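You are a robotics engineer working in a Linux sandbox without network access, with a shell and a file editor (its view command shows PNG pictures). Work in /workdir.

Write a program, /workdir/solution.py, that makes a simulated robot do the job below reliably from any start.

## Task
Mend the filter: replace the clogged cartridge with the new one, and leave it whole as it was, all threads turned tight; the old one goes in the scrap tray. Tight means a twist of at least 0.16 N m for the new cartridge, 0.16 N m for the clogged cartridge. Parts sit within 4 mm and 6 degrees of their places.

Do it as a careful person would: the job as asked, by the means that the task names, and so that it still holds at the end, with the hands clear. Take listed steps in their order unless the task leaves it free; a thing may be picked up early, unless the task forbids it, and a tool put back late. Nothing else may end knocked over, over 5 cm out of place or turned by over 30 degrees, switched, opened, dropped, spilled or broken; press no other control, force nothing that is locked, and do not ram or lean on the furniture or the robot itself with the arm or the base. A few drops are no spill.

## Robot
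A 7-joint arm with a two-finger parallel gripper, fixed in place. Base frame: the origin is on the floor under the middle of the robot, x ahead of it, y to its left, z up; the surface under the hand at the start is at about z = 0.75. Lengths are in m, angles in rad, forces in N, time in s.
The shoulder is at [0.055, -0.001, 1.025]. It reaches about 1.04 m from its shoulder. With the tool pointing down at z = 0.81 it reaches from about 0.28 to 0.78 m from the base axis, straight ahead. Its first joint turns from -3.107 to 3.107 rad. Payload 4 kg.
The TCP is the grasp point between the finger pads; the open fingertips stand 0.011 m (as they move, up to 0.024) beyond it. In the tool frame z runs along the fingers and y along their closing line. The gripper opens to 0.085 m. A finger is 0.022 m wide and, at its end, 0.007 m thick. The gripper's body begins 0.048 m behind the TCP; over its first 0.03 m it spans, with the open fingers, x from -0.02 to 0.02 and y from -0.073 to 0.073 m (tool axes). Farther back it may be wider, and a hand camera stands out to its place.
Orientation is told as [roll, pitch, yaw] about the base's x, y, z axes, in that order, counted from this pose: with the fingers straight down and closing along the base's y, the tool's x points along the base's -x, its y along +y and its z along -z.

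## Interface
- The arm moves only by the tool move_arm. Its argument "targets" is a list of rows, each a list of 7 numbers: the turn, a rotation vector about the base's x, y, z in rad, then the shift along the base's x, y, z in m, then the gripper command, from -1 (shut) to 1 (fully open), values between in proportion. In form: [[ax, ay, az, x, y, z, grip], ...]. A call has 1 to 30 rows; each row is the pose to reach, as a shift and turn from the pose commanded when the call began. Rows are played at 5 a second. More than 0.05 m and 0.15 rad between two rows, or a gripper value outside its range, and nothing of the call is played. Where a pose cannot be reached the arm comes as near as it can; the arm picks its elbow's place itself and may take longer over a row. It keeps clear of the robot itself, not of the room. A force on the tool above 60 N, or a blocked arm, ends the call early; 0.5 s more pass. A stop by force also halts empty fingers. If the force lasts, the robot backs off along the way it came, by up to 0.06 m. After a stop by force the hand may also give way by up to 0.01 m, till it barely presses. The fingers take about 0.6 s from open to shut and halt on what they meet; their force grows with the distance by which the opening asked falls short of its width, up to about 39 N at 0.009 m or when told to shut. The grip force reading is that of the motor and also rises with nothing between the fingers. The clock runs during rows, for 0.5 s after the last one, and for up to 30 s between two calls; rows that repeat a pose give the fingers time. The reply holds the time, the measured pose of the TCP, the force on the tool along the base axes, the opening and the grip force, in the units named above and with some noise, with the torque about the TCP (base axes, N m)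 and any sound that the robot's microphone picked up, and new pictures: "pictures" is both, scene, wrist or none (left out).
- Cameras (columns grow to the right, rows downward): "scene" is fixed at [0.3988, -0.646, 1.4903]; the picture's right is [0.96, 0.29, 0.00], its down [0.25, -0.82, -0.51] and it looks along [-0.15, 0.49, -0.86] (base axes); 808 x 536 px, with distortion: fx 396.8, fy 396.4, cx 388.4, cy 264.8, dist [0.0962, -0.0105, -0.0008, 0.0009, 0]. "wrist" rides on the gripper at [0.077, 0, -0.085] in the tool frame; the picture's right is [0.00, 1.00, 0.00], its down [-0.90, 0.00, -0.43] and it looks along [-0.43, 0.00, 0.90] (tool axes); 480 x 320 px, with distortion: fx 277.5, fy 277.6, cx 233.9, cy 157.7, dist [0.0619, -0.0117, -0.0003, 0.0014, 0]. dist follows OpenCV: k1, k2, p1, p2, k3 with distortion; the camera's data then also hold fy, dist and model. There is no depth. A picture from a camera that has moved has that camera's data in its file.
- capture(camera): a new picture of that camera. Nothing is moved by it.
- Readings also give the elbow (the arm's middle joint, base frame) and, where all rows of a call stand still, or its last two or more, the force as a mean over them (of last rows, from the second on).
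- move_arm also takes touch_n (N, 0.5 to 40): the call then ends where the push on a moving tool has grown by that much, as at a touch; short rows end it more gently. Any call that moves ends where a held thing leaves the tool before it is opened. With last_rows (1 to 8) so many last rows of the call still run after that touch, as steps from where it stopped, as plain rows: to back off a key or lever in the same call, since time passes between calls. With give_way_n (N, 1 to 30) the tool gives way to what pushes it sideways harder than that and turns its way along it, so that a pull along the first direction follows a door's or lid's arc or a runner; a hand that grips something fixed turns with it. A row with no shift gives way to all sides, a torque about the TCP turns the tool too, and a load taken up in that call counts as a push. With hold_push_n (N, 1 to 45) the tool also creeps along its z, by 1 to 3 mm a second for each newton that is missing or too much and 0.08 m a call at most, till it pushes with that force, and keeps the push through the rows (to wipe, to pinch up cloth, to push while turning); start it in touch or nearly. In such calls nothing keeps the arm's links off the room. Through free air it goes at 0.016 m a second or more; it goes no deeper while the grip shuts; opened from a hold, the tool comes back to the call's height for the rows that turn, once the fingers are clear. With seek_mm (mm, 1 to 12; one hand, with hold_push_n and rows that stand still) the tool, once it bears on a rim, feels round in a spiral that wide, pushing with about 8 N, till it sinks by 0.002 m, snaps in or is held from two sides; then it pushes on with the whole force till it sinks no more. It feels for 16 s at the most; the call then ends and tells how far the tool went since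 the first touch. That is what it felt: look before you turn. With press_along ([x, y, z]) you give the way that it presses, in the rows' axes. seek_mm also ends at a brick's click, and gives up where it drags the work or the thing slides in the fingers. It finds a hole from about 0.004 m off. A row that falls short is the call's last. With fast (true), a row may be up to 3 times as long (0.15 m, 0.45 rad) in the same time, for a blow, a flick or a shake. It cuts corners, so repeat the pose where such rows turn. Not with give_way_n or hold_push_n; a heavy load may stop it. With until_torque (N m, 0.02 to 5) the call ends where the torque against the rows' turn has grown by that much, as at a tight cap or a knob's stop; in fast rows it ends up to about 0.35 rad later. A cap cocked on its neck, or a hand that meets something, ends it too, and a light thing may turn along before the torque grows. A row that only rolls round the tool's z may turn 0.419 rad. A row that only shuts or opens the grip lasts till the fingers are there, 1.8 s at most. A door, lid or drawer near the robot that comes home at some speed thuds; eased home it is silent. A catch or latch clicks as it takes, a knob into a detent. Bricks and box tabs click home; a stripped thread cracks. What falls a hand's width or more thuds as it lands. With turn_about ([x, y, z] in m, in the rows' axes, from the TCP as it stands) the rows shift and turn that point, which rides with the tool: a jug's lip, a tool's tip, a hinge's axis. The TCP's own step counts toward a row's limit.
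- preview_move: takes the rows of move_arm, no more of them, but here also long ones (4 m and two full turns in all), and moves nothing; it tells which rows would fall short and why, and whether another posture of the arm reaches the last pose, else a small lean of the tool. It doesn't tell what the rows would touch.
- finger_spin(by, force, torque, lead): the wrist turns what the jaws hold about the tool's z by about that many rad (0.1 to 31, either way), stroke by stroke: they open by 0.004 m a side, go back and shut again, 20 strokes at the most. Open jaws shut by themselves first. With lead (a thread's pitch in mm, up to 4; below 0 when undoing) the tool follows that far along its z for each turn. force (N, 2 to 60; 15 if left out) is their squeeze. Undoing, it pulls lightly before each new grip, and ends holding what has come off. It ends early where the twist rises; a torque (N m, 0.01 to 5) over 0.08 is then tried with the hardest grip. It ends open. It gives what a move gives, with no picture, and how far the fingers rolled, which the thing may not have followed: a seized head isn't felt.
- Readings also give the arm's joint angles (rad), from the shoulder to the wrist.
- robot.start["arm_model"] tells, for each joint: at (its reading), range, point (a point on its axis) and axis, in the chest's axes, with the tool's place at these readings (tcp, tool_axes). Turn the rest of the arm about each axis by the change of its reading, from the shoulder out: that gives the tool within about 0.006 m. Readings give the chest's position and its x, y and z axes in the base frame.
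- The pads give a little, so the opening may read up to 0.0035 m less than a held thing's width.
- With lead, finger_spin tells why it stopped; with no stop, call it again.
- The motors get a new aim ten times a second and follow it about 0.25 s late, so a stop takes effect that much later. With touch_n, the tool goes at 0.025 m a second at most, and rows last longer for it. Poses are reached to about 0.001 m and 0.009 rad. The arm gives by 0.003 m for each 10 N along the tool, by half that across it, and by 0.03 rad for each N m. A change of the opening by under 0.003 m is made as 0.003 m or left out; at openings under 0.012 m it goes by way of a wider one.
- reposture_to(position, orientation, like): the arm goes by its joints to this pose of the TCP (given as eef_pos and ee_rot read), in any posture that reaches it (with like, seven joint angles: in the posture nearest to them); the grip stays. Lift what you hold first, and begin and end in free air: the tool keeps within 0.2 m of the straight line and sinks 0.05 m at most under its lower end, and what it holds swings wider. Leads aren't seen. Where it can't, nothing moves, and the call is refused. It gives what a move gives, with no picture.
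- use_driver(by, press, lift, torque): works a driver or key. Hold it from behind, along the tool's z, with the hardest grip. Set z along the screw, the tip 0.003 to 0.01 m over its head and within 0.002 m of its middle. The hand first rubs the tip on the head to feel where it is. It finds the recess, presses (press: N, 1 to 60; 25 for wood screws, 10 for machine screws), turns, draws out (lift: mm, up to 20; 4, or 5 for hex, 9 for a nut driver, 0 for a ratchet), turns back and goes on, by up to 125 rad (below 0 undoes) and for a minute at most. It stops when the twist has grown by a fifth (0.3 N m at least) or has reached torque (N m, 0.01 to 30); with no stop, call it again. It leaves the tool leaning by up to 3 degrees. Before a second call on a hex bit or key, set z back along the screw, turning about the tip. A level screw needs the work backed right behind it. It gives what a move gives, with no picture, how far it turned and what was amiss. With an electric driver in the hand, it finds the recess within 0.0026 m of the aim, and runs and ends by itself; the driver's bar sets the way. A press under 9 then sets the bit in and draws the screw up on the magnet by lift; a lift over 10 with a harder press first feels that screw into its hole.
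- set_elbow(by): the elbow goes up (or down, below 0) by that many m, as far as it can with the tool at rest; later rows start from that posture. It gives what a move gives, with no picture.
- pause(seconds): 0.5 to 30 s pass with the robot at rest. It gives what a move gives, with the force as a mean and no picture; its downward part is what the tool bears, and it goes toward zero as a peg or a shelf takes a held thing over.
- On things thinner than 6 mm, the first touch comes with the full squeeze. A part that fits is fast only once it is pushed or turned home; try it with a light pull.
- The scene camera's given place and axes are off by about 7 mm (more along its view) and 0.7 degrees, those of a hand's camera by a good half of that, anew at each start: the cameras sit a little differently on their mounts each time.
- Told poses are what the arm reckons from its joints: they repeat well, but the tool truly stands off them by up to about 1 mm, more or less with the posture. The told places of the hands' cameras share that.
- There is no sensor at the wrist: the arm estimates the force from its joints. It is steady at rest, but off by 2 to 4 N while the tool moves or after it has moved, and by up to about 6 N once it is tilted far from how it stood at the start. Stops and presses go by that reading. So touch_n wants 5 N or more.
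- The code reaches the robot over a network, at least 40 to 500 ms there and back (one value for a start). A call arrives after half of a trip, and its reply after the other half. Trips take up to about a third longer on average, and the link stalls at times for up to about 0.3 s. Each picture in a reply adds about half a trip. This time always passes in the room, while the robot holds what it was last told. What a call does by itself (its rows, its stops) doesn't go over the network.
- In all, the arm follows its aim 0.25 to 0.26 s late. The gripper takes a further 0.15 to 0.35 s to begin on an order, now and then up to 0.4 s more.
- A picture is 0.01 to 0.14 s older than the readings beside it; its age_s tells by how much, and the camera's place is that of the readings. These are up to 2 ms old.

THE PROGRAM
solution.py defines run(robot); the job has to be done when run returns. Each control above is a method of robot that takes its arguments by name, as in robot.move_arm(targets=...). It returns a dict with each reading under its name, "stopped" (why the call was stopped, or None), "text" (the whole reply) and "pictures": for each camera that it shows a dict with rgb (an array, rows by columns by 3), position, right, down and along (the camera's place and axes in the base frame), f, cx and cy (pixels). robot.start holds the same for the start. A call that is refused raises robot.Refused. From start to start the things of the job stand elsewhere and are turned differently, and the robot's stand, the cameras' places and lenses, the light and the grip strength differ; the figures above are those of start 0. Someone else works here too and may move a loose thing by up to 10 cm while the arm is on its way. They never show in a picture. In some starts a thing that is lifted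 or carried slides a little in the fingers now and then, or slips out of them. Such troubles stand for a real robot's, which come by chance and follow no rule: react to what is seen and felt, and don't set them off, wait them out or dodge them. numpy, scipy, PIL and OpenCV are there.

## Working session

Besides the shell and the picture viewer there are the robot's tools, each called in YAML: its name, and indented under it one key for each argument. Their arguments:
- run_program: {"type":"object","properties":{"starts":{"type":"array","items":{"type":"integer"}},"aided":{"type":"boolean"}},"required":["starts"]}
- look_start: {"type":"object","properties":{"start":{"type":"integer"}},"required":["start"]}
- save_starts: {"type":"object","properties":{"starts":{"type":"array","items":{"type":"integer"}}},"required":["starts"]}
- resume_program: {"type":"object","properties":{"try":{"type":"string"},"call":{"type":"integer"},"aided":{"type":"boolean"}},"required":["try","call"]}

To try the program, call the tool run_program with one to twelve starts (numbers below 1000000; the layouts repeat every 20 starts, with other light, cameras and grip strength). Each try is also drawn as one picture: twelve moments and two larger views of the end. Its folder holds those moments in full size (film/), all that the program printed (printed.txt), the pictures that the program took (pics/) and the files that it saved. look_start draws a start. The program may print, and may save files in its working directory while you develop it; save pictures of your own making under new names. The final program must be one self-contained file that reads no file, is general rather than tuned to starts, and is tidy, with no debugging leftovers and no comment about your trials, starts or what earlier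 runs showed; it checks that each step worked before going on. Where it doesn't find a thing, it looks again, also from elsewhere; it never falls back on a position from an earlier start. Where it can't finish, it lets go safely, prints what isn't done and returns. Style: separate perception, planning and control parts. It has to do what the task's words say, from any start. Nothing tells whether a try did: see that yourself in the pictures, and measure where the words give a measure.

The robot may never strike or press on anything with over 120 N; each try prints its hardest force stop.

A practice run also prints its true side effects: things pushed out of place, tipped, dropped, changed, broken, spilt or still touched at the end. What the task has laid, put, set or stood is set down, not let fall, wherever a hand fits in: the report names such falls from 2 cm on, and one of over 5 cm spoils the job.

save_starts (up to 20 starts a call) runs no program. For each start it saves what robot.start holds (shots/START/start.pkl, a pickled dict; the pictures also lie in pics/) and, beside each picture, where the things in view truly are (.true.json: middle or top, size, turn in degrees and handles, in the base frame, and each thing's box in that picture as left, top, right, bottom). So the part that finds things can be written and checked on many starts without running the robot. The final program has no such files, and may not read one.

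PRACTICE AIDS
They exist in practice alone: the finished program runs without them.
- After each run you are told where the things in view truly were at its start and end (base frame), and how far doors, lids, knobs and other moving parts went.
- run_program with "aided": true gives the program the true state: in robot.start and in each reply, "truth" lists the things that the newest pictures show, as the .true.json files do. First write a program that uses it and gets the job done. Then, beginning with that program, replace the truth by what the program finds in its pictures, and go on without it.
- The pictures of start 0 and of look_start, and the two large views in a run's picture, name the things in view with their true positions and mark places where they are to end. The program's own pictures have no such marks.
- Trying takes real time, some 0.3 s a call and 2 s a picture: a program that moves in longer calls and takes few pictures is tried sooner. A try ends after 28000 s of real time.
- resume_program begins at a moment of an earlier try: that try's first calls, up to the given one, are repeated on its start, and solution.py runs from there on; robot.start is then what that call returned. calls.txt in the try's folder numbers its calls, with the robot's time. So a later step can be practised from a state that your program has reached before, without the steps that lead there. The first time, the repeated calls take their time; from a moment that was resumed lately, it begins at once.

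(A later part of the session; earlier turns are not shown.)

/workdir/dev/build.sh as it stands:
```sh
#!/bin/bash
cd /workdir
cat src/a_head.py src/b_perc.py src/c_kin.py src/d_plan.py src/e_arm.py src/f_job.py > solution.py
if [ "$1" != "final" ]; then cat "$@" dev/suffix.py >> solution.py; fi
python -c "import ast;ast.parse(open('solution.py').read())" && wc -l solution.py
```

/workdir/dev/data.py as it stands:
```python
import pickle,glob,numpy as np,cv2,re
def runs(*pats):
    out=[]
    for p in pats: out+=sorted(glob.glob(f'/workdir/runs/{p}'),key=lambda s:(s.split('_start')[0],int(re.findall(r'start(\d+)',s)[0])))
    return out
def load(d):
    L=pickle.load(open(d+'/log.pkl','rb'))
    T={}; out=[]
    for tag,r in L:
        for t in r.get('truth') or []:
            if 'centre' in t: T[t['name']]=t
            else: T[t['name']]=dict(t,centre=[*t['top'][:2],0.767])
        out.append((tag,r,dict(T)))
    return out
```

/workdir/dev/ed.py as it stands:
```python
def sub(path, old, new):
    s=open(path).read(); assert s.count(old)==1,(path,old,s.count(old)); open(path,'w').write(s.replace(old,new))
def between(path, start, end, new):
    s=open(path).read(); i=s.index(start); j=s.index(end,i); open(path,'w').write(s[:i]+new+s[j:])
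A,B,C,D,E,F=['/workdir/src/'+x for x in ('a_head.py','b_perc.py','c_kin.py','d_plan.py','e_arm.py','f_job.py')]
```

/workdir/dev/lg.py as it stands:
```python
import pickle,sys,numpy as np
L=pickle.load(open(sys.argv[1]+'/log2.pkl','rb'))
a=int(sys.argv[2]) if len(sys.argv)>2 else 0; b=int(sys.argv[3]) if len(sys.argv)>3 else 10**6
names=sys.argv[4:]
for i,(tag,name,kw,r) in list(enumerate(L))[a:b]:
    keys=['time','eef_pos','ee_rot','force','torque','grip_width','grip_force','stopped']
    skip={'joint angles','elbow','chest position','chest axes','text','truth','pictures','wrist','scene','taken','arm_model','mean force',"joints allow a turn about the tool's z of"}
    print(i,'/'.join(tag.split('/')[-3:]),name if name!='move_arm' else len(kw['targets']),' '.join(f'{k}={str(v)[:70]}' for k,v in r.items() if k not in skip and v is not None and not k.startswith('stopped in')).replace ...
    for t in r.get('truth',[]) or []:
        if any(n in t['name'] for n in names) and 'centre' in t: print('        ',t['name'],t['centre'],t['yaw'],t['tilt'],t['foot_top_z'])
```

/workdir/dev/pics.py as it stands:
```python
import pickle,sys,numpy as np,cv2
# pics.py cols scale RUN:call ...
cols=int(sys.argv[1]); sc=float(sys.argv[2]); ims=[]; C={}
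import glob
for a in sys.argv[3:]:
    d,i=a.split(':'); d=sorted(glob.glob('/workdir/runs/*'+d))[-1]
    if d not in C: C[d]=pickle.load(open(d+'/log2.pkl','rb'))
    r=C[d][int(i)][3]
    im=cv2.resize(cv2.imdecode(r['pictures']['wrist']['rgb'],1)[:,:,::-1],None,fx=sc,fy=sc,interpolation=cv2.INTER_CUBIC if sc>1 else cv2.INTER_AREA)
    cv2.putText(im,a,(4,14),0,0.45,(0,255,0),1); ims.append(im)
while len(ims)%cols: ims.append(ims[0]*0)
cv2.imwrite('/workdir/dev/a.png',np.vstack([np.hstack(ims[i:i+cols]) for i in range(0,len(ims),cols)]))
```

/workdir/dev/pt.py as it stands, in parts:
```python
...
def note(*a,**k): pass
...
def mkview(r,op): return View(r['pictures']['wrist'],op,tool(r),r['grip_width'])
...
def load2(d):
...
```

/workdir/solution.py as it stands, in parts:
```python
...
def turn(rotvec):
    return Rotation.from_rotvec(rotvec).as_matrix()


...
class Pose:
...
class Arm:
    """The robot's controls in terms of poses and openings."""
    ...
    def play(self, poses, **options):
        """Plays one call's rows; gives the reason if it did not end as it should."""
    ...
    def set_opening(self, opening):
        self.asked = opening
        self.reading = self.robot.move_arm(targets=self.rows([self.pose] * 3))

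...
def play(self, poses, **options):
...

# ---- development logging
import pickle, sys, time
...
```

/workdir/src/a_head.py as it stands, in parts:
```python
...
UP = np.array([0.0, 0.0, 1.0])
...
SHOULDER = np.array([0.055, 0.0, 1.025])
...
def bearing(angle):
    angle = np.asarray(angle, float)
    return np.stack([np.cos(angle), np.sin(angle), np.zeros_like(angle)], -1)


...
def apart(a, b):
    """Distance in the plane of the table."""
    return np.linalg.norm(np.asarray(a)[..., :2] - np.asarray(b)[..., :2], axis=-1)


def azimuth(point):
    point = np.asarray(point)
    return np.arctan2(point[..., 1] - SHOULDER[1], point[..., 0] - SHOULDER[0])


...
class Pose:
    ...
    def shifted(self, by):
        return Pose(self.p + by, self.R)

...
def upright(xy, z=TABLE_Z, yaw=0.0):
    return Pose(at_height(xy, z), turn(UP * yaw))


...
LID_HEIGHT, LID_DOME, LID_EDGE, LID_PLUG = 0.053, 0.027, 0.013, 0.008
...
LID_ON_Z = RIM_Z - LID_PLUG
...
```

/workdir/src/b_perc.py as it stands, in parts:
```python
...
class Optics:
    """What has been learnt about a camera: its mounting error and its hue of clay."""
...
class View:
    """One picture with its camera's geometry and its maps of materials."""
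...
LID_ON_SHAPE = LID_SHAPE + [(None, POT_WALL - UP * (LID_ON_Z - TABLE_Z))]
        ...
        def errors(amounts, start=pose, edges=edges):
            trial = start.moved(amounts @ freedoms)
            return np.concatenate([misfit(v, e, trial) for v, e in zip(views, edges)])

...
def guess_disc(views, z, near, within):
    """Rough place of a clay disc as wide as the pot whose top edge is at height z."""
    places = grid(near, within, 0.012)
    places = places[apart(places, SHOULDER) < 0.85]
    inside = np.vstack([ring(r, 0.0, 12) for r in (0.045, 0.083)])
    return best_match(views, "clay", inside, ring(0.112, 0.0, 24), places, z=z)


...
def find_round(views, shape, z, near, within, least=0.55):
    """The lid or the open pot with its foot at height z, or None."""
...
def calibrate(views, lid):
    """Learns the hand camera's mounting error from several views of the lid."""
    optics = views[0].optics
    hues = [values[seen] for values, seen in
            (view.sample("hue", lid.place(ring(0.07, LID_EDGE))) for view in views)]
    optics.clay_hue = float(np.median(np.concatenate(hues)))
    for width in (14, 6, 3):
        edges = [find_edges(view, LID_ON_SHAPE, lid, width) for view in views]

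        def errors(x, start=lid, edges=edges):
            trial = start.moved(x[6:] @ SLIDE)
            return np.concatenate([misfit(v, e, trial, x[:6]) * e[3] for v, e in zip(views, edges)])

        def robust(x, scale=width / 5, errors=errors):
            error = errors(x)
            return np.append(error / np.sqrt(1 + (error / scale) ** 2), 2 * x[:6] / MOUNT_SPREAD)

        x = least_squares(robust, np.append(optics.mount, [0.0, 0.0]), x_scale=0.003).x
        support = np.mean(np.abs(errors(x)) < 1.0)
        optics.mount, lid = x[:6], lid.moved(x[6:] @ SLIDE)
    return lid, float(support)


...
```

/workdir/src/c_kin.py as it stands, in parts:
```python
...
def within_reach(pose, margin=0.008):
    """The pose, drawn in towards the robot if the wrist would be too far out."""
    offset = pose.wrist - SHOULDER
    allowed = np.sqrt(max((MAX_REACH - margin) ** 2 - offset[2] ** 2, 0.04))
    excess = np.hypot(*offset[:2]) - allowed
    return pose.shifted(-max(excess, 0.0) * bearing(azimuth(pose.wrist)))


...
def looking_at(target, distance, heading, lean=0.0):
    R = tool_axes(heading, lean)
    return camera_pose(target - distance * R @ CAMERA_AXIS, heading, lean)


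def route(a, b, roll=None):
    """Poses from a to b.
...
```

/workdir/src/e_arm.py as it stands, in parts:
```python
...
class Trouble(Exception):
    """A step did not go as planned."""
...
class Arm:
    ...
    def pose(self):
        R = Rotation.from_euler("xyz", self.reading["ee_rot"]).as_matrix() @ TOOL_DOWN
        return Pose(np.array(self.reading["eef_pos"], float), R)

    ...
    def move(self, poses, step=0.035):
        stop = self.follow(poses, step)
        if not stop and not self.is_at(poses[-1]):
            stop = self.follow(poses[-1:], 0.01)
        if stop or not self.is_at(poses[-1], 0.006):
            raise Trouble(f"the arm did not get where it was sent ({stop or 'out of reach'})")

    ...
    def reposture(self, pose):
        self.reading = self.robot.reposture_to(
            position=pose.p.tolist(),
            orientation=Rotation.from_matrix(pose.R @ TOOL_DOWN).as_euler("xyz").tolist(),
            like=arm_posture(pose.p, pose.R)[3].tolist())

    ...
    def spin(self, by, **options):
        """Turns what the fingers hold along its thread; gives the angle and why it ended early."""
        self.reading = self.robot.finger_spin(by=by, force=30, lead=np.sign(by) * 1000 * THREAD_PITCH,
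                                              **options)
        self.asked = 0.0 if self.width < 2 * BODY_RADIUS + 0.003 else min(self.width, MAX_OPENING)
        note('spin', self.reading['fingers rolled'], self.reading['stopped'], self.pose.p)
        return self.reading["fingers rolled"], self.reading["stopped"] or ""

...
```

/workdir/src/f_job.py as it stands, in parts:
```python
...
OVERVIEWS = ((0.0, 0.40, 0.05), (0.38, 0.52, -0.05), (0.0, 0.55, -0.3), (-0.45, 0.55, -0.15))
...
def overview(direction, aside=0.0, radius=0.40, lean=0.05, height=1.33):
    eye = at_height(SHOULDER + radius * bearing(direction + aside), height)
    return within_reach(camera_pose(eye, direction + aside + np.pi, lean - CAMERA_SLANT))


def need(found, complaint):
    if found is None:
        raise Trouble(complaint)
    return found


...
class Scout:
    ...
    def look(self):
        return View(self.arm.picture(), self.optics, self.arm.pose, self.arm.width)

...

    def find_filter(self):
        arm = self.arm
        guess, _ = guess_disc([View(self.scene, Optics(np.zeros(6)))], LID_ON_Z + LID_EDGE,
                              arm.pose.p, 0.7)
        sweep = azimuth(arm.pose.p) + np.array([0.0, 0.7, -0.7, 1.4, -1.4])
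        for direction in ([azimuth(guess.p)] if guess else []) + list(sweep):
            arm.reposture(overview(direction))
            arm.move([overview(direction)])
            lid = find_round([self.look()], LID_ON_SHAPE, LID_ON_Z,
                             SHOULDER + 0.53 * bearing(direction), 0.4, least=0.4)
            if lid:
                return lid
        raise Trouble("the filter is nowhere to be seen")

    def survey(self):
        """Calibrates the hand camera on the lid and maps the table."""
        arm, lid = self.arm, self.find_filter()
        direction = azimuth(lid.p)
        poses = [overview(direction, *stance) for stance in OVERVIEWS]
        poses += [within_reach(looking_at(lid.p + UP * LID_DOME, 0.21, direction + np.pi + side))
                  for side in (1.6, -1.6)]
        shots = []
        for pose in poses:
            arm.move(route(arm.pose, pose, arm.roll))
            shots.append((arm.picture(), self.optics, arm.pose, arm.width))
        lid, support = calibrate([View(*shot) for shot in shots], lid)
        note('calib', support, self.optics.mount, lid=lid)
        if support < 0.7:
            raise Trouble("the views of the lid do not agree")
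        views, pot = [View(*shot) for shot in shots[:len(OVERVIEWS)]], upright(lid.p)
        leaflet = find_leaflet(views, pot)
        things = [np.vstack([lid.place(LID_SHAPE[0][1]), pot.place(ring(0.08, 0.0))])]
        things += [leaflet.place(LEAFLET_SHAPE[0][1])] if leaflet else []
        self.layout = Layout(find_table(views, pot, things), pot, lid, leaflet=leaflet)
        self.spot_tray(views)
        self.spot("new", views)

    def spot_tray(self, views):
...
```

View /workdir/dev/a.png

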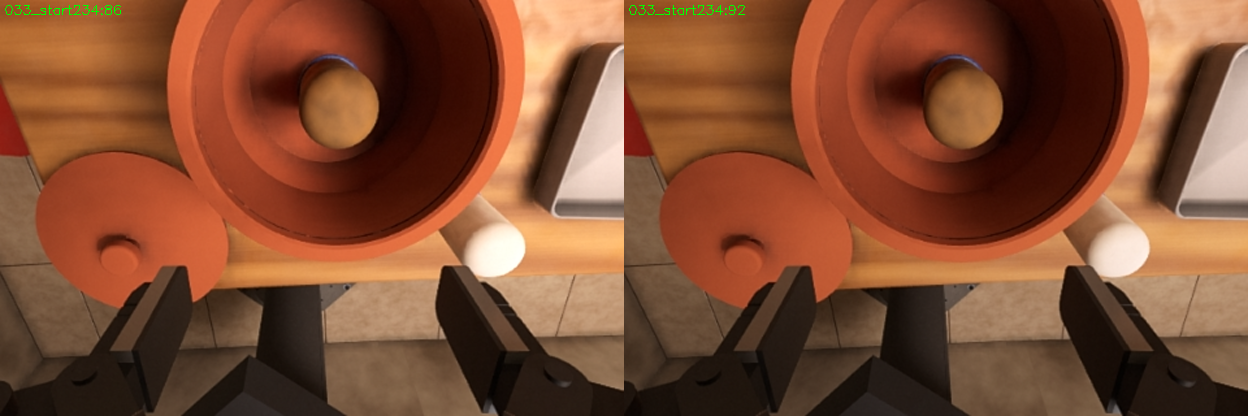

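```bash
cd /workdir; python dev/pics.py 3 1 033_start234:3 033_start234:7 033_start234:9 033_start234:11 033_start234:13 033_start234:16; grep -h "^[0-9] round\|calib" runs/0{26,28,29,33}*/notes.txt | awk '{printf "%s %s %s | ", $2,$3,$NF; if ($2=="calib") print ""}'
```

```text
round 0.714 lid_err[-1.0,-2.7] | calib 0.966 lid_err[-1.4,-0.3] | 
round 1 lid_err[2.0,-4.4] | calib 0.977 lid_err[0.4,-0.4] | 
round 0.745 lid_err[-4.2,-0.4] | calib 0.954 lid_err[0.7,-1.2] | 
round 1 lid_err[-0.2,1.9] | calib 0.991 lid_err[-0.6,-0.2] | 
round 1 lid_err[-7.1,-2.3] | calib 0.944 lid_err[0.3,-0.9] | 
round 1 lid_err[-0.1,1.1] | calib 0.982 lid_err[0.8,-0.5] | 
round 0.992 lid_err[1.9,4.2] | calib 0.956 lid_err[-1.1,0.2] | 
round 1 lid_err[-1.8,4.7] | calib 0.933 lid_err[-1.4,-0.6] | 
round 0.756 lid_err[3.8,-0.0] | calib 0.997 lid_err[1.3,-1.0] | 
round 1 lid_err[-0.3,7.2] | calib 0.978 lid_err[0.4,1.3] | 
round 0.992 lid_err[4.6,7.5] | calib 0.973 lid_err[1.1,0.4] | 
round 0.969 lid_err[-6.0,-2.4] | calib 0.966 lid_err[0.5,-0.4] | 
round 1 lid_err[-3.6,-5.0] | calib 0.981 lid_err[-0.7,-0.3] | 
round 1 lid_err[-5.4,-4.5] | calib 0.973 lid_err[-0.9,-0.2] | 
round 0 lid_err[5.3,5.8] | round 1 lid_err[3.1,6.7] | calib 0.975 lid_err[0.4,-0.1] | 
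round 1 lid_err[-2.2,-1.8] | calib 0.973 lid_err[0.2,-1.1] | 
round 1 lid_err[-0.5,7.5] | calib 0.973 lid_err[0.2,-0.2] | 
round 0.969 lid_err[-6.1,3.2] | calib 0.986 lid_err[-1.6,-0.4] | 
round 1 lid_err[2.3,1.5] | calib 0.959 lid_err[-0.4,0.7] | 
round 0.977 lid_err[0.3,7.1] | calib 0.99 lid_err[0.6,1.3] | 
round 0.948 lid_err[2.1,2.0] | calib 0.945 lid_err[1.4,-0.2] | 
round 1 lid_err[6.0,2.0] | calib 0.98 lid_err[0.2,-0.1] | 
round 0.969 lid_err[-6.1,-2.2] | calib 0.969 lid_err[0.5,-0.3] | 
round 1 lid_err[-5.4,-4.6] | calib 0.973 lid_err[-0.8,-0.3] | 
round 1 lid_err[-0.7,7.2] | calib 0.966 lid_err[0.1,0.0] | 
round 0.965 lid_err[2.0,1.8] | calib 0.942 lid_err[1.3,-0.4] | 
round 0.863 lid_err[-1.2,-0.9] | calib 0.976 lid_err[-1.0,0.6] | 
round 1 lid_err[-1.4,-1.8] | calib 0.971 lid_err[0.6,0.3] | 
round 1 lid_err[-5.2,-4.6] | calib 0.962 lid_err[-1.9,0.7] | 
round 1 lid_err[-0.9,0.5] | calib 0.973 lid_err[1.3,-1.0] | 
round 0.519 lid_err[9.3,-8.4] | calib 0.988 lid_err[1.6,0.5] | 
round 1 lid_err[-0.8,2.9] | calib 0.961 lid_err[-1.3,-0.4] | 
round 1 lid_err[1.3,1.9] | calib 0.989 lid_err[-0.5,-0.9] | 
round 1 lid_err[-1.2,4.5] | calib 0.987 lid_err[0.9,-0.3] | 
round 0.603 lid_err[5.3,2.7] | calib 0.978 lid_err[1.0,1.2] | 
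round 0.954 lid_err[5.1,-4.9] | calib 0.978 lid_err[-0.2,-0.0] | 
round 1 lid_err[3.6,-4.1] | calib 0.991 lid_err[-0.4,-0.1] | 
round 1 lid_err[2.3,0.1] | calib 0.971 lid_err[-0.7,2.3] | 
round 0.486 lid_err[-43.0,-10.8] | calib 0.901 lid_err[-38.5,-9.3] | 
round 1 lid_err[-0.3,-2.8] | calib 0.971 lid_err[-0.8,-0.2] | 
round 0.662 lid_err[2.3,-0.9] | calib 0.956 lid_err[0.7,-0.6] | 
round 0.977 lid_err[7.9,2.5] | calib 0.97 lid_err[0.3,1.1] | 
round 0.917 lid_err[-5.7,3.6] | calib 0.976 lid_err[0.7,0.6] | 
round 0.985 lid_err[2.3,-0.7] | calib 0.992 lid_err[0.0,-0.6] | 
round 0.893 lid_err[2.7,-3.4] | calib 0.937 lid_err[0.5,0.5] | 
round 1 lid_err[5.7,4.4] | calib 0.982 lid_err[0.6,-0.2] | 
```

View /workdir/dev/a.png

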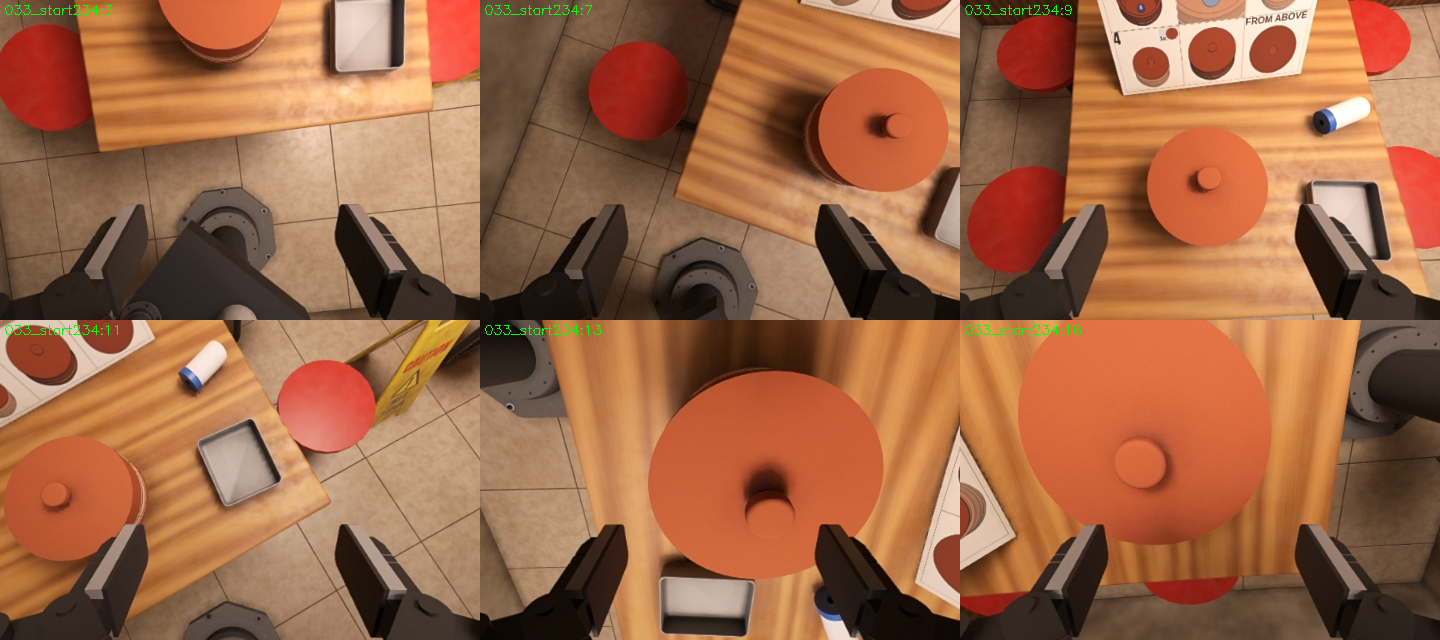

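```bash
cd /workdir; python - <<'E'
exec(open('/workdir/dev/ed.py').read())
sub(B,'''        support = np.mean(np.abs(errors(x)) < 1.0)
''','''        support = np.mean((np.abs(errors(x)) < 1.0) & (np.concatenate([e[3] for e in edges]) > 0.3))
''')
between(F,'    def find_filter(self):','        leaflet = find_leaflet','''    def find_filter(self):
        """The rough place of the lid on the filter."""
        arm = self.arm
        guess, _ = guess_disc([View(self.scene, Optics(np.zeros(6)))], LID_ON_Z + LID_EDGE,
                              arm.pose.p, 0.7)
        sweep = azimuth(arm.pose.p) + np.array([0.0, 0.7, -0.7, 1.4, -1.4])
        for direction in ([azimuth(guess.p)] if guess else []) + list(sweep):
            stance = overview(direction, 0.0, 0.49, -0.05)
            arm.reposture(stance)
            arm.move([stance])
            lid = find_round([self.look()], LID_ON_SHAPE, LID_ON_Z,
                             SHOULDER + 0.53 * bearing(direction), 0.4, least=0.4)
            if lid:
                return lid
        raise Trouble("the filter is nowhere to be seen")

    def look_from(self, pose):
        """Looks from a pose high over everything, to which the way needs no map."""
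        self.arm.move(route(self.arm.pose, pose, self.arm.roll))
        return self.look()

    def survey(self):
        """Calibrates the hand camera on the lid and maps the table."""
        self.optics = Optics(np.zeros(6))
        lid = self.find_filter()
        direction = azimuth(lid.p)
        views = [self.look_from(overview(direction, *stance)) for stance in OVERVIEWS]
        lid = need(find_round(views, LID_ON_SHAPE, LID_ON_Z, lid.p, 0.1, least=0.3),
                   "the lid is not to be seen")
        close_ups = [self.look_from(within_reach(looking_at(lid.p + UP * LID_DOME, 0.21, heading)))
                     for heading in direction + np.pi + np.array([1.6, -1.6])]
        lid, support = calibrate(views + close_ups, lid)
        note('calib', support, self.optics.mount, lid=lid)
        if support < 0.7:
            raise Trouble("the views of the lid do not agree")
        pot = upright(lid.p)
''')
E
cat > dev/t31.py <<'E'
exec(open('/workdir/dev/pt.py').read())
import glob
from multiprocessing import Pool
def job(d):
    try: L=load2(d)
    except Exception as e: return None
    S=[(r,t) for tag,r,t in L if (tag.endswith('survey') or 'look_from' in tag) and r['pictures']]
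    if len(S)<6: return None
    c=np.array(S[-1][1]['clay filter lid']['centre']); op=Optics(np.zeros(6)); V=[mkview(r,op) for r,_ in S]
    res=[]
    globals()['note']=lambda *a,**k: res.append(a[1])
    lid=find_round(V[:4],LID_ON_SHAPE,LID_ON_Z,c+0.05*bearing(hash(d)%7),0.1,0.0)
    e0=apart(lid.p,c)*1e3
    lid,s=calibrate(V,lid)
    op.mount=np.zeros(6)
    _,s2=calibrate(V,lid.shifted(0.035*bearing(hash(d)%5)))
    return '%s %.2f/%.1f %.2f/%.1f bad %.2f'%(d[-12:],res[0],e0,s,apart(lid.p,c)*1e3,s2)
ds=[d for p in sys.argv[1:] for d in sorted(glob.glob('/workdir/runs/%s*'%p))]
with Pool(2) as p: print(' | '.join(o for o in p.imap(job,ds) if o))
E
timeout 570 python dev/t31.py 026 028 029 033
```

```text
026_start200 0.52/3.9 0.96/1.5 bad 0.30 | 026_start201 0.76/6.9 0.98/0.6 bad 0.38 | 026_start202 0.61/1.8 0.95/1.4 bad 0.96 | 026_start203 0.85/2.9 0.99/0.6 bad 0.99 | 026_start204 0.72/7.1 0.94/1.0 bad 0.94 | 026_start205 0.98/0.6 0.98/1.0 bad 0.07 | 026_start206 0.89/4.3 0.96/1.1 bad 0.95 | 026_start207 0.71/4.3 0.93/1.5 bad 0.09 | 026_start208 0.74/3.5 1.00/1.6 bad 1.00 | 026_start209 0.90/6.3 0.98/1.3 bad 0.98 | 028_start210 1.00/8.8 0.97/1.2 bad 0.05 | 028_start211 0.81/6.1 0.97/0.6 bad 0.06 | 028_start212 0.92/4.3 0.98/0.7 bad 0.99 | 028_start213 0.91/5.8 0.97/0.9 bad 0.97 | 028_start214 0.78/3.9 0.98/0.4 bad 0.97 | 028_start215 0.98/3.0 0.97/1.1 bad 0.97 | 028_start216 0.82/6.6 0.97/0.3 bad 0.06 | 028_start217 0.97/5.1 0.99/1.6 bad 0.98 | 028_start218 0.78/2.4 0.96/0.8 bad 0.97 | 028_start219 0.74/6.2 0.99/1.4 bad 0.07 | 028_start220 0.83/2.4 0.95/1.4 bad 0.95 | 028_start221 0.56/4.3 0.98/0.2 bad 0.98 | 029_start211 0.82/6.3 0.97/0.6 bad 0.97 | 029_start213 0.89/5.8 0.97/0.9 bad 0.97 | 029_start216 0.82/6.6 0.97/0.1 bad 0.97 | 029_start220 0.85/2.5 0.94/1.3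 bad 0.94 | 029_start222 0.66/1.5 0.98/1.2 bad 0.98 | 029_start223 0.95/2.6 0.97/0.6 bad 0.10 | 029_start224 0.74/6.4 0.96/2.0 bad 0.96 | 029_start225 0.78/1.0 0.97/1.6 bad 0.97 | 029_start226 0.69/7.7 0.99/1.6 bad 0.33 | 029_start227 0.94/3.3 0.96/1.3 bad 0.97 | 029_start228 0.92/2.0 0.99/1.1 bad 0.99 | 029_start229 0.96/4.4 0.99/0.9 bad 0.99 | 033_start230 0.73/6.6 0.98/1.6 bad 0.09 | 033_start231 0.90/5.3 0.98/0.2 bad 0.98 | 033_start232 0.92/5.0 0.99/0.4 bad 0.98 | 033_start233 0.97/1.5 0.97/2.4 bad 0.97 | 033_start234 0.67/3.9 0.96/1.1 bad 0.37 | 033_start235 0.93/2.9 0.97/0.9 bad 0.98 | 033_start236 0.56/2.0 0.96/0.9 bad 0.96 | 033_start237 0.88/8.8 0.97/1.1 bad 0.41 | 033_start238 0.47/4.7 0.98/0.9 bad 0.28 | 033_start239 0.99/1.6 0.99/0.6 bad 0.99 | 033_start240 0.42/4.7 0.94/0.7 bad 0.94 | 033_start241 0.86/6.9 0.98/0.6 bad 0.98
```

```bash
cd /workdir; python - <<'E'
exec(open('/workdir/dev/ed.py').read())
sub(F,'lid.p, 0.1, least=0.3),','lid.p, 0.1, least=0.15),')
E
cat > dev/t32.py <<'E'
import pickle,glob,sys,numpy as np
for p in sys.argv[1:]:
  for d in sorted(glob.glob('/workdir/runs/%s*'%p)):
    try: L=pickle.load(open(d+'/log2.pkl','rb'))
    except Exception: continue
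    y=[];sp=[]
    for i,(tag,name,kw,r) in enumerate(L):
        for t in r.get('truth') or []:
            if t['name']=='clay filter pot' and 'yaw' in t and (not y or y[-1][1]!=t['yaw']): y.append((i,t['yaw']))
        if name=='finger_spin' and kw['by']>0: sp.append('%d:%.2f/%s/tz%.2f'%(i,r['fingers rolled'],r.get('strokes'),r['torque'][2]))
    print(d[-12:],[(i,a-y[0][1]) for i,a in y[1:]],' '.join(sp))
E
python dev/t32.py 026 029 033; python - <<'E'
import pickle
L=pickle.load(open('/workdir/runs/033_start241/log2.pkl','rb'))
for i,(tag,name,kw,r) in enumerate(L):
    if name=='finger_spin' and kw['by']>0: print(i,kw,r['text'][:1200],'\n')
E
```

```text
026_start200 [(65, 1.0)] 114:14.14/6/tz0.03 115:0.73/2/tz0.19 116:0.00/2/tz0.09
026_start201 [(104, -7.0), (105, -10.0)] 103:13.96/5/tz0.34 104:1.24/3/tz0.28 105:0.02/2/tz0.17
026_start202 [(102, -1.0)] 100:14.14/6/tz-0.10 101:0.73/2/tz0.00 102:0.02/2/tz0.06
026_start203 [] 129:14.14/6/tz0.04 130:0.72/2/tz0.06 131:0.00/2/tz0.00
026_start204 [] 122:14.14/6/tz0.01 123:0.72/2/tz-0.03 124:0.00/2/tz0.02
026_start205 [] 118:14.14/6/tz-0.04 119:0.72/2/tz0.17 120:0.04/2/tz-0.01
026_start206 [] 115:14.31/6/tz0.10 116:0.72/2/tz0.02 117:0.00/2/tz-0.15
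026_start207 [(122, -4.0), (123, -7.0)] 121:13.96/5/tz0.09 122:1.24/3/tz0.06 123:0.02/2/tz-0.08
026_start208 [] 
026_start209 [] 100:14.31/6/tz-0.06 101:0.56/2/tz-0.02 102:0.04/2/tz-0.14
029_start211 [] 
029_start213 [] 149:14.31/6/tz0.25 150:0.54/2/tz0.13 151:0.00/2/tz0.23
029_start216 [] 
029_start220 [] 
029_start222 [(150, -1.0)] 148:14.14/6/tz0.01 149:0.73/2/tz0.04 150:0.02/2/tz0.05
029_start223 [] 122:14.14/6/tz-0.09 123:0.72/2/tz0.05 124:0.02/2/tz-0.15
029_start224 [] 124:14.14/6/tz0.10 125:0.72/2/tz0.08 126:0.04/2/tz0.10
029_start225 [] 141:14.14/6/tz-0.12 142:0.73/2/tz-0.03 143:0.04/2/tz0.02
029_start226 [(151, -1.0)] 
029_start227 [(198, -8.0), (199, -11.0)] 197:13.96/5/tz0.23 198:1.24/3/tz0.23 199:0.02/2/tz0.11
029_start228 [] 170:14.49/6/tz0.12 171:0.54/2/tz0.00 172:0.02/2/tz-0.16
029_start229 [] 193:14.31/6/tz0.14 194:0.72/2/tz0.12 195:0.02/2/tz0.12
033_start230 [] 107:14.49/6/tz-0.19 108:0.54/2/tz-0.07 109:0.00/2/tz-0.06
033_start231 [] 
033_start232 [] 162:14.14/6/tz-0.03 163:0.73/2/tz-0.15 164:0.02/2/tz-0.01
033_start233 [] 
033_start234 [] 
033_start235 [] 146:14.14/6/tz-0.12 147:0.73/2/tz0.00 148:0.02/2/tz0.03
033_start236 [] 153:14.14/6/tz-0.13 154:0.73/2/tz-0.09 155:0.02/2/tz-0.03
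033_start237 [] 126:14.49/6/tz-0.03 127:0.38/2/tz-0.17 128:0.02/2/tz-0.10
033_start238 [(208, -8.0), (209, -11.0)] 207:13.96/5/tz-0.02 208:1.24/3/tz-0.09 209:0.02/2/tz-0.06
033_start239 [] 195:14.31/6/tz0.34 196:0.56/2/tz0.15 197:0.02/2/tz0.36
033_start240 [] 140:14.14/6/tz-0.20 141:0.72/2/tz-0.17 142:0.02/2/tz-0.14
033_start241 [(123, -15.0), (124, -18.0)] 122:13.96/5/tz0.05 123:1.24/3/tz0.11 124:0.00/2/tz0.03
122 {'by': 20.0, 'force': 30, 'lead': np.float64(1.8), 'torque': 0.22} time: 435.2
eef_pos: [0.4208, -0.4896, 0.8592]
ee_rot: [0.01, 0.01, -0.986]
force: [-0.2, -0.5, 0.7]
mean force: [-0.16, -0.45, 0.77]
torque: [-0.11, 0.21, 0.05]
grip_width: 0.0731
grip_force: 0.0
joint angles: [-0.576, 0.984, 0.857, 1.129, -0.716, 1.325, -2.765]
elbow: [0.3521, -0.1991, 1.253]
chest position: [0.0002, -0.0, 1.0246]
chest axes: [[1.0, 0.0, 0.0], [0.0, 1.0, 0.0], [0.0, 0.0, 1.0]]
fingers rolled: 13.963
strokes: 5 

123 {'by': 20.0, 'force': 30, 'lead': np.float64(1.8), 'torque': 0.22} time: 460.1
eef_pos: [0.4214, -0.489, 0.8588]
ee_rot: [0.002, -0.009, 0.677]
force: [0.9, 0.6, 1.2]
mean force: [1.01, 0.81, 1.06]
torque: [-0.09, 0.22, 0.11]
grip_width: 0.0731
grip_force: 0.1
joint angles: [-0.71, 0.901, 0.504, 1.134, -0.428, 1.208, -1.262]
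elbow: [0.3069, -0.2209, 1.284]
chest position: [0.0002, -0.0, 1.0246]
chest axes: [[1.0, 0.0, 0.0], [0.0, 1.0, 0.0], [0.0, 0.0, 1.0]]
fingers rolled: 1.239
strokes: 3
stopped: the twist at the wrist rose to the torque asked for 

124 {'by': 20.0, 'force': 30, 'lead': np.float64(1.8), 'torque': 0.22} time: 472.4
eef_pos: [0.4217, -0.489, 0.8591]
ee_rot: [0.002, -0.009, 0.661]
force: [-0.1, 1.2, 0.2]
mean force: [-0.14, 1.13, 0.18]
torque: [-0.32, 0.05, 0.03]
grip_width: 0.0731
grip_force: 0.0
joint angles: [-0.709, 0.901, 0.508, 1.134, -0.429, 1.21, -1.278]
elbow: [0.308, -0.2209, 1.284]
chest position: [0.0002, -0.0, 1.0246]
chest axes: [[1.0, 0.0, 0.0], [0.0, 1.0, 0.0], [0.0, 0.0, 1.0]]
fingers rolled: 0.0
strokes: 2
stopped: the twist at the wrist rose to the torque asked for 
```

```bash
cd /workdir; cat > dev/_x.py <<'E'

def run(robot):
    arm = Arm(robot); arm.asked = 0.073
    def show(tag):
        r = robot.capture(camera='wrist'); T = {t['name']: t for t in r['truth']}
        print(tag, 'pot', T['clay filter pot']['yaw'], 'cart', T.get('new cartridge', {}).get('yaw'), 'q7', arm.roll, 'tz', arm.reading['torque'][2], arm.reading.get('fingers rolled'), arm.reading.get('strokes'), arm.reading['time'], arm.reading['stopped'])
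    def roll(a, n=None, **o):
        p = arm.pose; n = n or int(abs(a) / 0.13) + 1
        return arm.play([Pose(p.p, turn(UP * a * (i + 1) / n) @ p.R) for i in range(n)], **o)
    show('start')
    roll(2.0); arm.set_opening(0.0); show('back')
    roll(-0.3); show('lead')
    for i in range(14):
        roll(-0.07, 3); show('step')
E
dev/build.sh /dev/null >/dev/null; python - <<'E'
s=open('/workdir/solution.py').read(); i=s.index('# ---- development logging')
open('/workdir/solution.py','w').write(s[:i]+open('/workdir/dev/_x.py').read()+s[i:])
E
```

```text
(no output)
```

resume_program:
  try: "033_start241"
  call: 123
  aided: true

```text
start 241: the program ran to its end; ended at 486 s after 34 calls; force stops 0; side effects: cf candle is still touched; picture: runs/034_start241/film.png
truly, at the start (base frame, m): clay filter pot middle [0.421, -0.49, 0.82], turned -142.0 degrees; clay filter lid middle [0.421, -0.49, 0.908], turned -142.0 degrees; new cartridge middle [0.279, -0.831, 0.776], turned -179.0 degrees; scrap tray top [0.189, -0.548, 0.754], turned -141.0 degrees; scrap tray middle [0.189, -0.548, 0.767], turned -141.0 degrees
truly, at the end (base frame, m): clay filter pot middle [0.421, -0.489, 0.82], turned 133.0 degrees; clay filter lid middle [0.461, -0.27, 0.776], turned -142.0 degrees; new cartridge middle [0.421, -0.489, 0.825], turned -50.0 degrees; clogged cartridge middle [0.19, -0.549, 0.807], turned 61.0 degrees; scrap tray middle [0.189, -0.548, 0.767], turned -141.0 degrees; leaflet middle [0.682, -0.706, 0.883], turned -128.0 degrees
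start pot -157.0 cart 22.0 q7 -1.262 tz 0.11 1.239 3 460.1 the twist at the wrist rose to the torque asked for
back pot -157.0 cart 22.0 q7 0.492 tz 0.06 None None 465.5 None
lead pot -171.0 cart 5.0 q7 0.243 tz 0.39 None None 466.8 None
step pot -175.0 cart 2.0 q7 0.183 tz 0.4 None None 468.0 None
step pot -179.0 cart -2.0 q7 0.122 tz 0.59 None None 469.3 None
step pot 177.0 cart -6.0 q7 0.061 tz 0.54 None None 470.5 None
step pot 173.0 cart -11.0 q7 -0.002 tz 0.67 None None 471.8 None
step pot 170.0 cart -14.0 q7 -0.059 tz 0.47 None None 473.1 None
step pot 166.0 cart -18.0 q7 -0.117 tz 0.48 None None 474.3 None
step pot 162.0 cart -22.0 q7 -0.182 tz 0.7 None None 475.6 None
step pot 158.0 cart -26.0 q7 -0.243 tz 0.62 None None 476.8 None
step pot 154.0 cart -30.0 q7 -0.302 tz 0.62 None None 478.9 None
step pot 150.0 cart -34.0 q7 -0.363 tz 0.47 None None 480.9 None
step pot 146.0 cart -38.0 q7 -0.424 tz 0.65 None None 482.1 None
step pot 142.0 cart -42.0 q7 -0.487 tz 0.31 None None 483.4 None
step pot 138.0 cart -46.0 q7 -0.548 tz 0.59 None None 484.7 None
step pot 133.0 cart -50.0 q7 -0.613 tz 0.61 None None 485.9 None
```

```bash
cd /workdir; cat > dev/xb.sh <<'E'
#!/bin/bash
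cd /workdir; dev/build.sh dev/_x.py
E
chmod +x dev/xb.sh
python - <<'E'
s=open('/workdir/dev/_x.py').read()
s=s[:s.index("    show('start')")]+'''    show('start')
    roll(2.0); arm.set_opening(0.0); show('back')
    roll(-0.3); show('lead')
    for i in range(18):
        roll(-0.05, 3); show('step')
'''
open('/workdir/dev/_x.py','w').write(s)
E
dev/xb.sh
```

```text
2033 solution.py
```

resume_program:
  try: "033_start241"
  call: 122
  aided: true

```text
start 241: the program ran to its end; ended at 466 s after 42 calls; force stops 0; side effects: cf candle is still touched; picture: runs/035_start241/film.png
truly, at the start (base frame, m): clay filter pot middle [0.421, -0.49, 0.82], turned -142.0 degrees; clay filter lid middle [0.421, -0.49, 0.908], turned -142.0 degrees; new cartridge middle [0.279, -0.831, 0.776], turned -179.0 degrees; scrap tray top [0.189, -0.548, 0.754], turned -141.0 degrees; scrap tray middle [0.189, -0.548, 0.767], turned -141.0 degrees
truly, at the end (base frame, m): clay filter pot middle [0.421, -0.49, 0.82], turned -142.0 degrees; clay filter lid middle [0.461, -0.27, 0.776], turned -142.0 degrees; new cartridge middle [0.421, -0.49, 0.825], turned 40.0 degrees; clogged cartridge middle [0.19, -0.549, 0.807], turned 61.0 degrees; scrap tray middle [0.189, -0.548, 0.767], turned -141.0 degrees; leaflet middle [0.682, -0.706, 0.883], turned -128.0 degrees
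start pot -142.0 cart 108.0 q7 -2.765 tz 0.05 13.963 5 435.2 None
back pot -142.0 cart 108.0 q7 -0.983 tz 0.06 None None 441.3 None
lead pot -142.0 cart 91.0 q7 -1.248 tz 0.06 None None 442.7 None
step pot -142.0 cart 88.0 q7 -1.29 tz 0.0 None None 443.9 None
step pot -142.0 cart 85.0 q7 -1.335 tz 0.09 None None 445.2 None
step pot -142.0 cart 82.0 q7 -1.377 tz 0.14 None None 446.5 None
step pot -142.0 cart 79.0 q7 -1.424 tz 0.1 None None 447.7 None
step pot -142.0 cart 76.0 q7 -1.47 tz 0.04 None None 449.0 None
step pot -142.0 cart 74.0 q7 -1.51 tz 0.07 None None 450.2 None
step pot -142.0 cart 71.0 q7 -1.557 tz 0.02 None None 451.5 None
step pot -142.0 cart 68.0 q7 -1.602 tz 0.18 None None 452.8 None
step pot -142.0 cart 65.0 q7 -1.644 tz 0.09 None None 454.1 None
step pot -142.0 cart 62.0 q7 -1.689 tz -0.01 None None 455.3 None
step pot -142.0 cart 59.0 q7 -1.735 tz 0.08 None None 456.6 None
step pot -142.0 cart 56.0 q7 -1.78 tz 0.22 None None 457.9 None
step pot -142.0 cart 54.0 q7 -1.822 tz 0.24 None None 459.1 None
step pot -142.0 cart 51.0 q7 -1.864 tz 0.24 None None 460.4 None
step pot -142.0 cart 48.0 q7 -1.909 tz 0.24 None None 461.6 None
step pot -142.0 cart 45.0 q7 -1.95 tz 0.35 None None 462.9 None
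step pot -142.0 cart 42.0 q7 -1.997 tz 0.19 None None 464.2 None
step pot -142.0 cart 40.0 q7 -2.04 tz 0.33 None None 465.5 None
```

```bash
cd /workdir; python - <<'E'
s=open('/workdir/dev/_x.py').read()
s=s[:s.index("    show('start')")]+'''    show('start')
    roll(0.8); arm.set_opening(0.0); roll(-0.6); arm.set_opening(0.073); roll(-0.2); show('limit')
    arm.spin(20.0, torque=0.22); show('spin')
'''
open('/workdir/dev/_x.py','w').write(s)
E
dev/xb.sh
```

```text
2031 solution.py
```

resume_program:
  try: "033_start241"
  call: 122
  aided: true

```text
start 241: the program ran to its end; ended at 466 s after 9 calls; force stops 0; side effects: none; picture: runs/036_start241/film.png
truly, at the start (base frame, m): clay filter pot middle [0.421, -0.49, 0.82], turned -142.0 degrees; clay filter lid middle [0.421, -0.49, 0.908], turned -142.0 degrees; new cartridge middle [0.279, -0.831, 0.776], turned -179.0 degrees; scrap tray top [0.189, -0.548, 0.754], turned -141.0 degrees; scrap tray middle [0.189, -0.548, 0.767], turned -141.0 degrees
truly, at the end (base frame, m): clay filter pot middle [0.421, -0.489, 0.82], turned -142.0 degrees; clay filter lid middle [0.461, -0.27, 0.776], turned -142.0 degrees; new cartridge middle [0.421, -0.489, 0.825], turned 42.0 degrees; clogged cartridge middle [0.19, -0.549, 0.807], turned 61.0 degrees; scrap tray middle [0.189, -0.548, 0.767], turned -141.0 degrees; leaflet middle [0.682, -0.706, 0.883], turned -128.0 degrees
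start pot -142.0 cart 108.0 q7 -2.765 tz 0.05 13.963 5 435.2 None
limit pot -142.0 cart 73.0 q7 -2.768 tz 0.02 None None 443.6 None
spin pot -142.0 cart 42.0 q7 -0.419 tz 0.0 0.367 2 466.4 the twist at the wrist rose to the torque asked for
```

```bash
cd /workdir; sed -n '/^8[0-9] /,/^18[0-9] /p' runs/033_start238/notes.txt | grep -v "pull\|spin\|covered" | cut -c1-120; python dev/lg.py runs/033_start238 88 93 clogged | cut -c1-250;  python dev/lg.py runs/033_start238 114 122 clogged | cut -c1-250
```

```text
91 TROUBLE a part has slipped out of the fingers
97 round 0.903 pot_err[0.5,0.9]
97 cartridge 0 5 old_err[28.2,2.8,4.5] tilt 0/41
105 tray 0.969
105 cartridge 0.674 12 old_err[343.9,-303.4,-46.7] tilt 101/41
105 cartridge 1.18 12 old_err[2.5,-0.3,0.0] tilt 40/41
107 round 0.852 pot_err[0.8,0.7]
110 round 0.986 pot_err[0.2,0.4]
110 cartridge 0 12 old_err[341.0,-345.1,-16.5] tilt 0/41
110 cartridge 1.22 13 old_err[2.4,-0.0,-0.3] tilt 40/41
110 grasp 2.05 59.9 0.064
114 cartridge 0 6 old_err[35.8,119.6,-16.5] tilt 0/41
114 cartridge 1.34 13 old_err[2.7,0.2,-0.7] tilt 40/41
116 take 0.000778
120 TROUBLE a part has slipped out of the fingers
125 round 0.895 pot_err[0.8,1.0]
125 cartridge 0 3 old_err[9.6,37.3,36.5] tilt 0/92
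133 tray 0.973
133 cartridge 0 12 old_err[293.8,-253.6,-12.0] tilt 92/92
133 cartridge 1.46 4 old_err[1.8,-0.7,0.0] tilt 92/92
135 round 0.852 pot_err[0.8,0.4]
138 round 0.991 pot_err[0.2,0.4]
138 cartridge 0 12 old_err[293.8,-253.6,-12.0] tilt 92/92
138 cartridge 1.4 5 old_err[1.6,-0.4,0.0] tilt 92/92
138 grasp 28 74 0.057
141 cartridge 0 6 old_err[10.8,148.8,15.5] tilt 0/92
141 cartridge 1.38 5 old_err[1.8,-0.0,0.0] tilt 92/92
143 take 0.000417
149 held 0.989 0.979 0.928 0.969 [-0.4,2.7,-2.5] old_err[0.7,0.2,-0.6] tilt 74/77
149 tray 0.964 tray_err[3.0,-0.2]
149 TROUBLE there is no clear way for the arm
151 held 0.987 0.967 0.895 0.938 [0.3,0.4,-0.6] old_err[1.1,0.3,-0.6] tilt 74/77
154 held 0.98 0.959 0.967 0.969 [-0.4,0.6,0.1] old_err[0.3,-0.6,-0.7] tilt 92/96
156 down -0.00385
161 round 0.899 pot_err[0.6,0.7]
161 cartridge 0 3 old_err[-186.2,-67.6,48.5] tilt 0/92
161 grasp 0.55 52 0.072
164 cartridge 1.21 13 old_err[-1.2,-1.8,0.0] tilt 92/92
164 cartridge 0 0
164 grasp 0.336 52 0.072
167 cartridge 1.18 12 old_err[-0.9,-1.7,0.0] tilt 92/92
167 cartridge 0 0
169 take 0.000757
175 held 0.83 0.893 0.985 0.976 [1.5,1.5,0.2] old_err[0.9,2.5,-1.7] tilt 54/53
175 tray 0.958 tray_err[3.3,-0.2]
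177 held 0.999 0.98 0.952 0.902 [1.0,-0.4,-0.4] old_err[1.3,1.4,-3.1] tilt 0/1
179 down -0.00115
183 cartridge 1.52 5 old_err[0.5,0.9,0.5] tilt 0/0
88 remove_old/unscrew/spin finger_spin time=303.4 p=[0.4093,-0.5033,0.864] r=[0.002,-0.007,-0.955] f=[-0.5,-0.1,0.2] t=[0.14,0.03,0.07] gwidth=0.0732 gf=0.1 fingers rolled=-1.1 strokes=2
         clogged cartridge [0.409, -0.504, 0.83] -112.0 0 [0.776, 0.883]
89 remove_old/unscrew/set_opening 3 time=305.7 p=[0.4093,-0.5033,0.864] r=[0.002,-0.007,-0.955] f=[-0.8,-0.1,0.1] t=[0.17,-0.03,0.08] gwidth=0.0492 gf=43.6
         clogged cartridge [0.41, -0.504, 0.83] -112.0 0 [0.776, 0.883]
90 remove_old/unscrew/is_anchored 9 time=308.1 p=[0.4087,-0.5034,0.8758] r=[0.002,-0.007,-0.955] f=[-0.9,0.5,-1.7] t=[-0.01,-0.04,-0.12] gwidth=0.0492 gf=43.5
         clogged cartridge [0.409, -0.504, 0.842] -112.0 0 [0.788, 0.895]
91 unscrew/rise/move 11 stopped=stopped in row 7: the held thing left the tool; the commanded pose is  time=309.8 p=[0.4086,-0.5026,0.96] r=[-0.002,-0.01,-0.955] f=[-1.5,0.4,-0.8] t=[0.13,-0.12,0.07] gwidth=0.0 gf=14.1
         clogged cartridge [0.37, -0.508, 0.82] -125.0 41 [0.754, 0.885]
92 attempt/recover/withdraw 6 time=311.6 p=[0.4089,-0.5019,1.0101] r=[-0.002,-0.01,-0.955] f=[0.5,1.0,1.3] t=[-0.01,0.29,-0.15] gwidth=0.0 gf=32.7
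         clogged cartridge [0.37, -0.508, 0.82] -125.0 41 [0.754, 0.885]
114 take_to_stand/pick_up/look capture 
         clogged cartridge [0.37, -0.508, 0.82] -125.0 41 [0.754, 0.885]
115 pick_up/take/move 5 time=381.6 p=[0.3906,-0.5074,0.8556] r=[-0.007,0.353,0.03] f=[0.3,1.9,-0.2] t=[-0.16,0.04,0.08] gwidth=0.0643 gf=0.0
         clogged cartridge [0.37, -0.508, 0.82] -125.0 41 [0.754, 0.885]
116 pick_up/take/feel_towards 13 time=384.7 p=[0.3764,-0.5072,0.8173] r=[0.002,0.356,0.032] f=[-0.2,2.8,2.0] t=[-0.36,0.04,0.22] gwidth=0.0643 gf=0.0
         clogged cartridge [0.37, -0.508, 0.82] -125.0 41 [0.754, 0.885]
117 pick_up/take/set_opening 3 time=386.4 p=[0.3765,-0.5073,0.8176] r=[0.004,0.355,0.032] f=[-0.3,2.7,1.6] t=[-0.35,-0.06,0.05] gwidth=0.0487 gf=43.5
         clogged cartridge [0.37, -0.508, 0.82] -126.0 42 [0.754, 0.885]
118 pick_up/lift/is_anchored 9 time=388.7 p=[0.3767,-0.5074,0.8293] r=[0.004,0.352,0.031] f=[-1.2,1.9,-2.1] t=[-0.22,-0.12,-0.01] gwidth=0.0487 gf=43.9
         clogged cartridge [0.371, -0.508, 0.831] -125.0 42 [0.766, 0.897]
119 pick_up/lift/move 4 time=390.1 p=[0.3878,-0.5061,0.8441] r=[0.004,0.352,0.033] f=[-2.0,0.0,-1.2] t=[0.09,-0.31,-0.1] gwidth=0.0487 gf=43.4
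         clogged cartridge [0.382, -0.506, 0.846] -125.0 42 [0.781, 0.912]
120 lift/rise/move 11 stopped=stopped in row 9: the held thing left the tool; the commanded pose is  time=392.3 p=[0.3873,-0.5068,0.9666] r=[0.0,0.349,0.022] f=[-1.0,0.6,1.0] t=[-0.05,-0.16,0.06] gwidth=0.0149 gf=3.0 heard=thud
         clogged cartridge [0.394, -0.536, 0.788] 23.0 92 [0.758, 0.817]
121 attempt/recover/withdraw 6 time=394.1 p=[0.3951,-0.4967,1.0136] r=[0.0,0.349,0.024] f=[-1.9,0.5,1.2] t=[0.06,-0.39,-0.09] gwidth=0.0149 gf=0.3
         clogged cartridge [0.394, -0.536, 0.788] 23.0 92 [0.758, 0.817]
```

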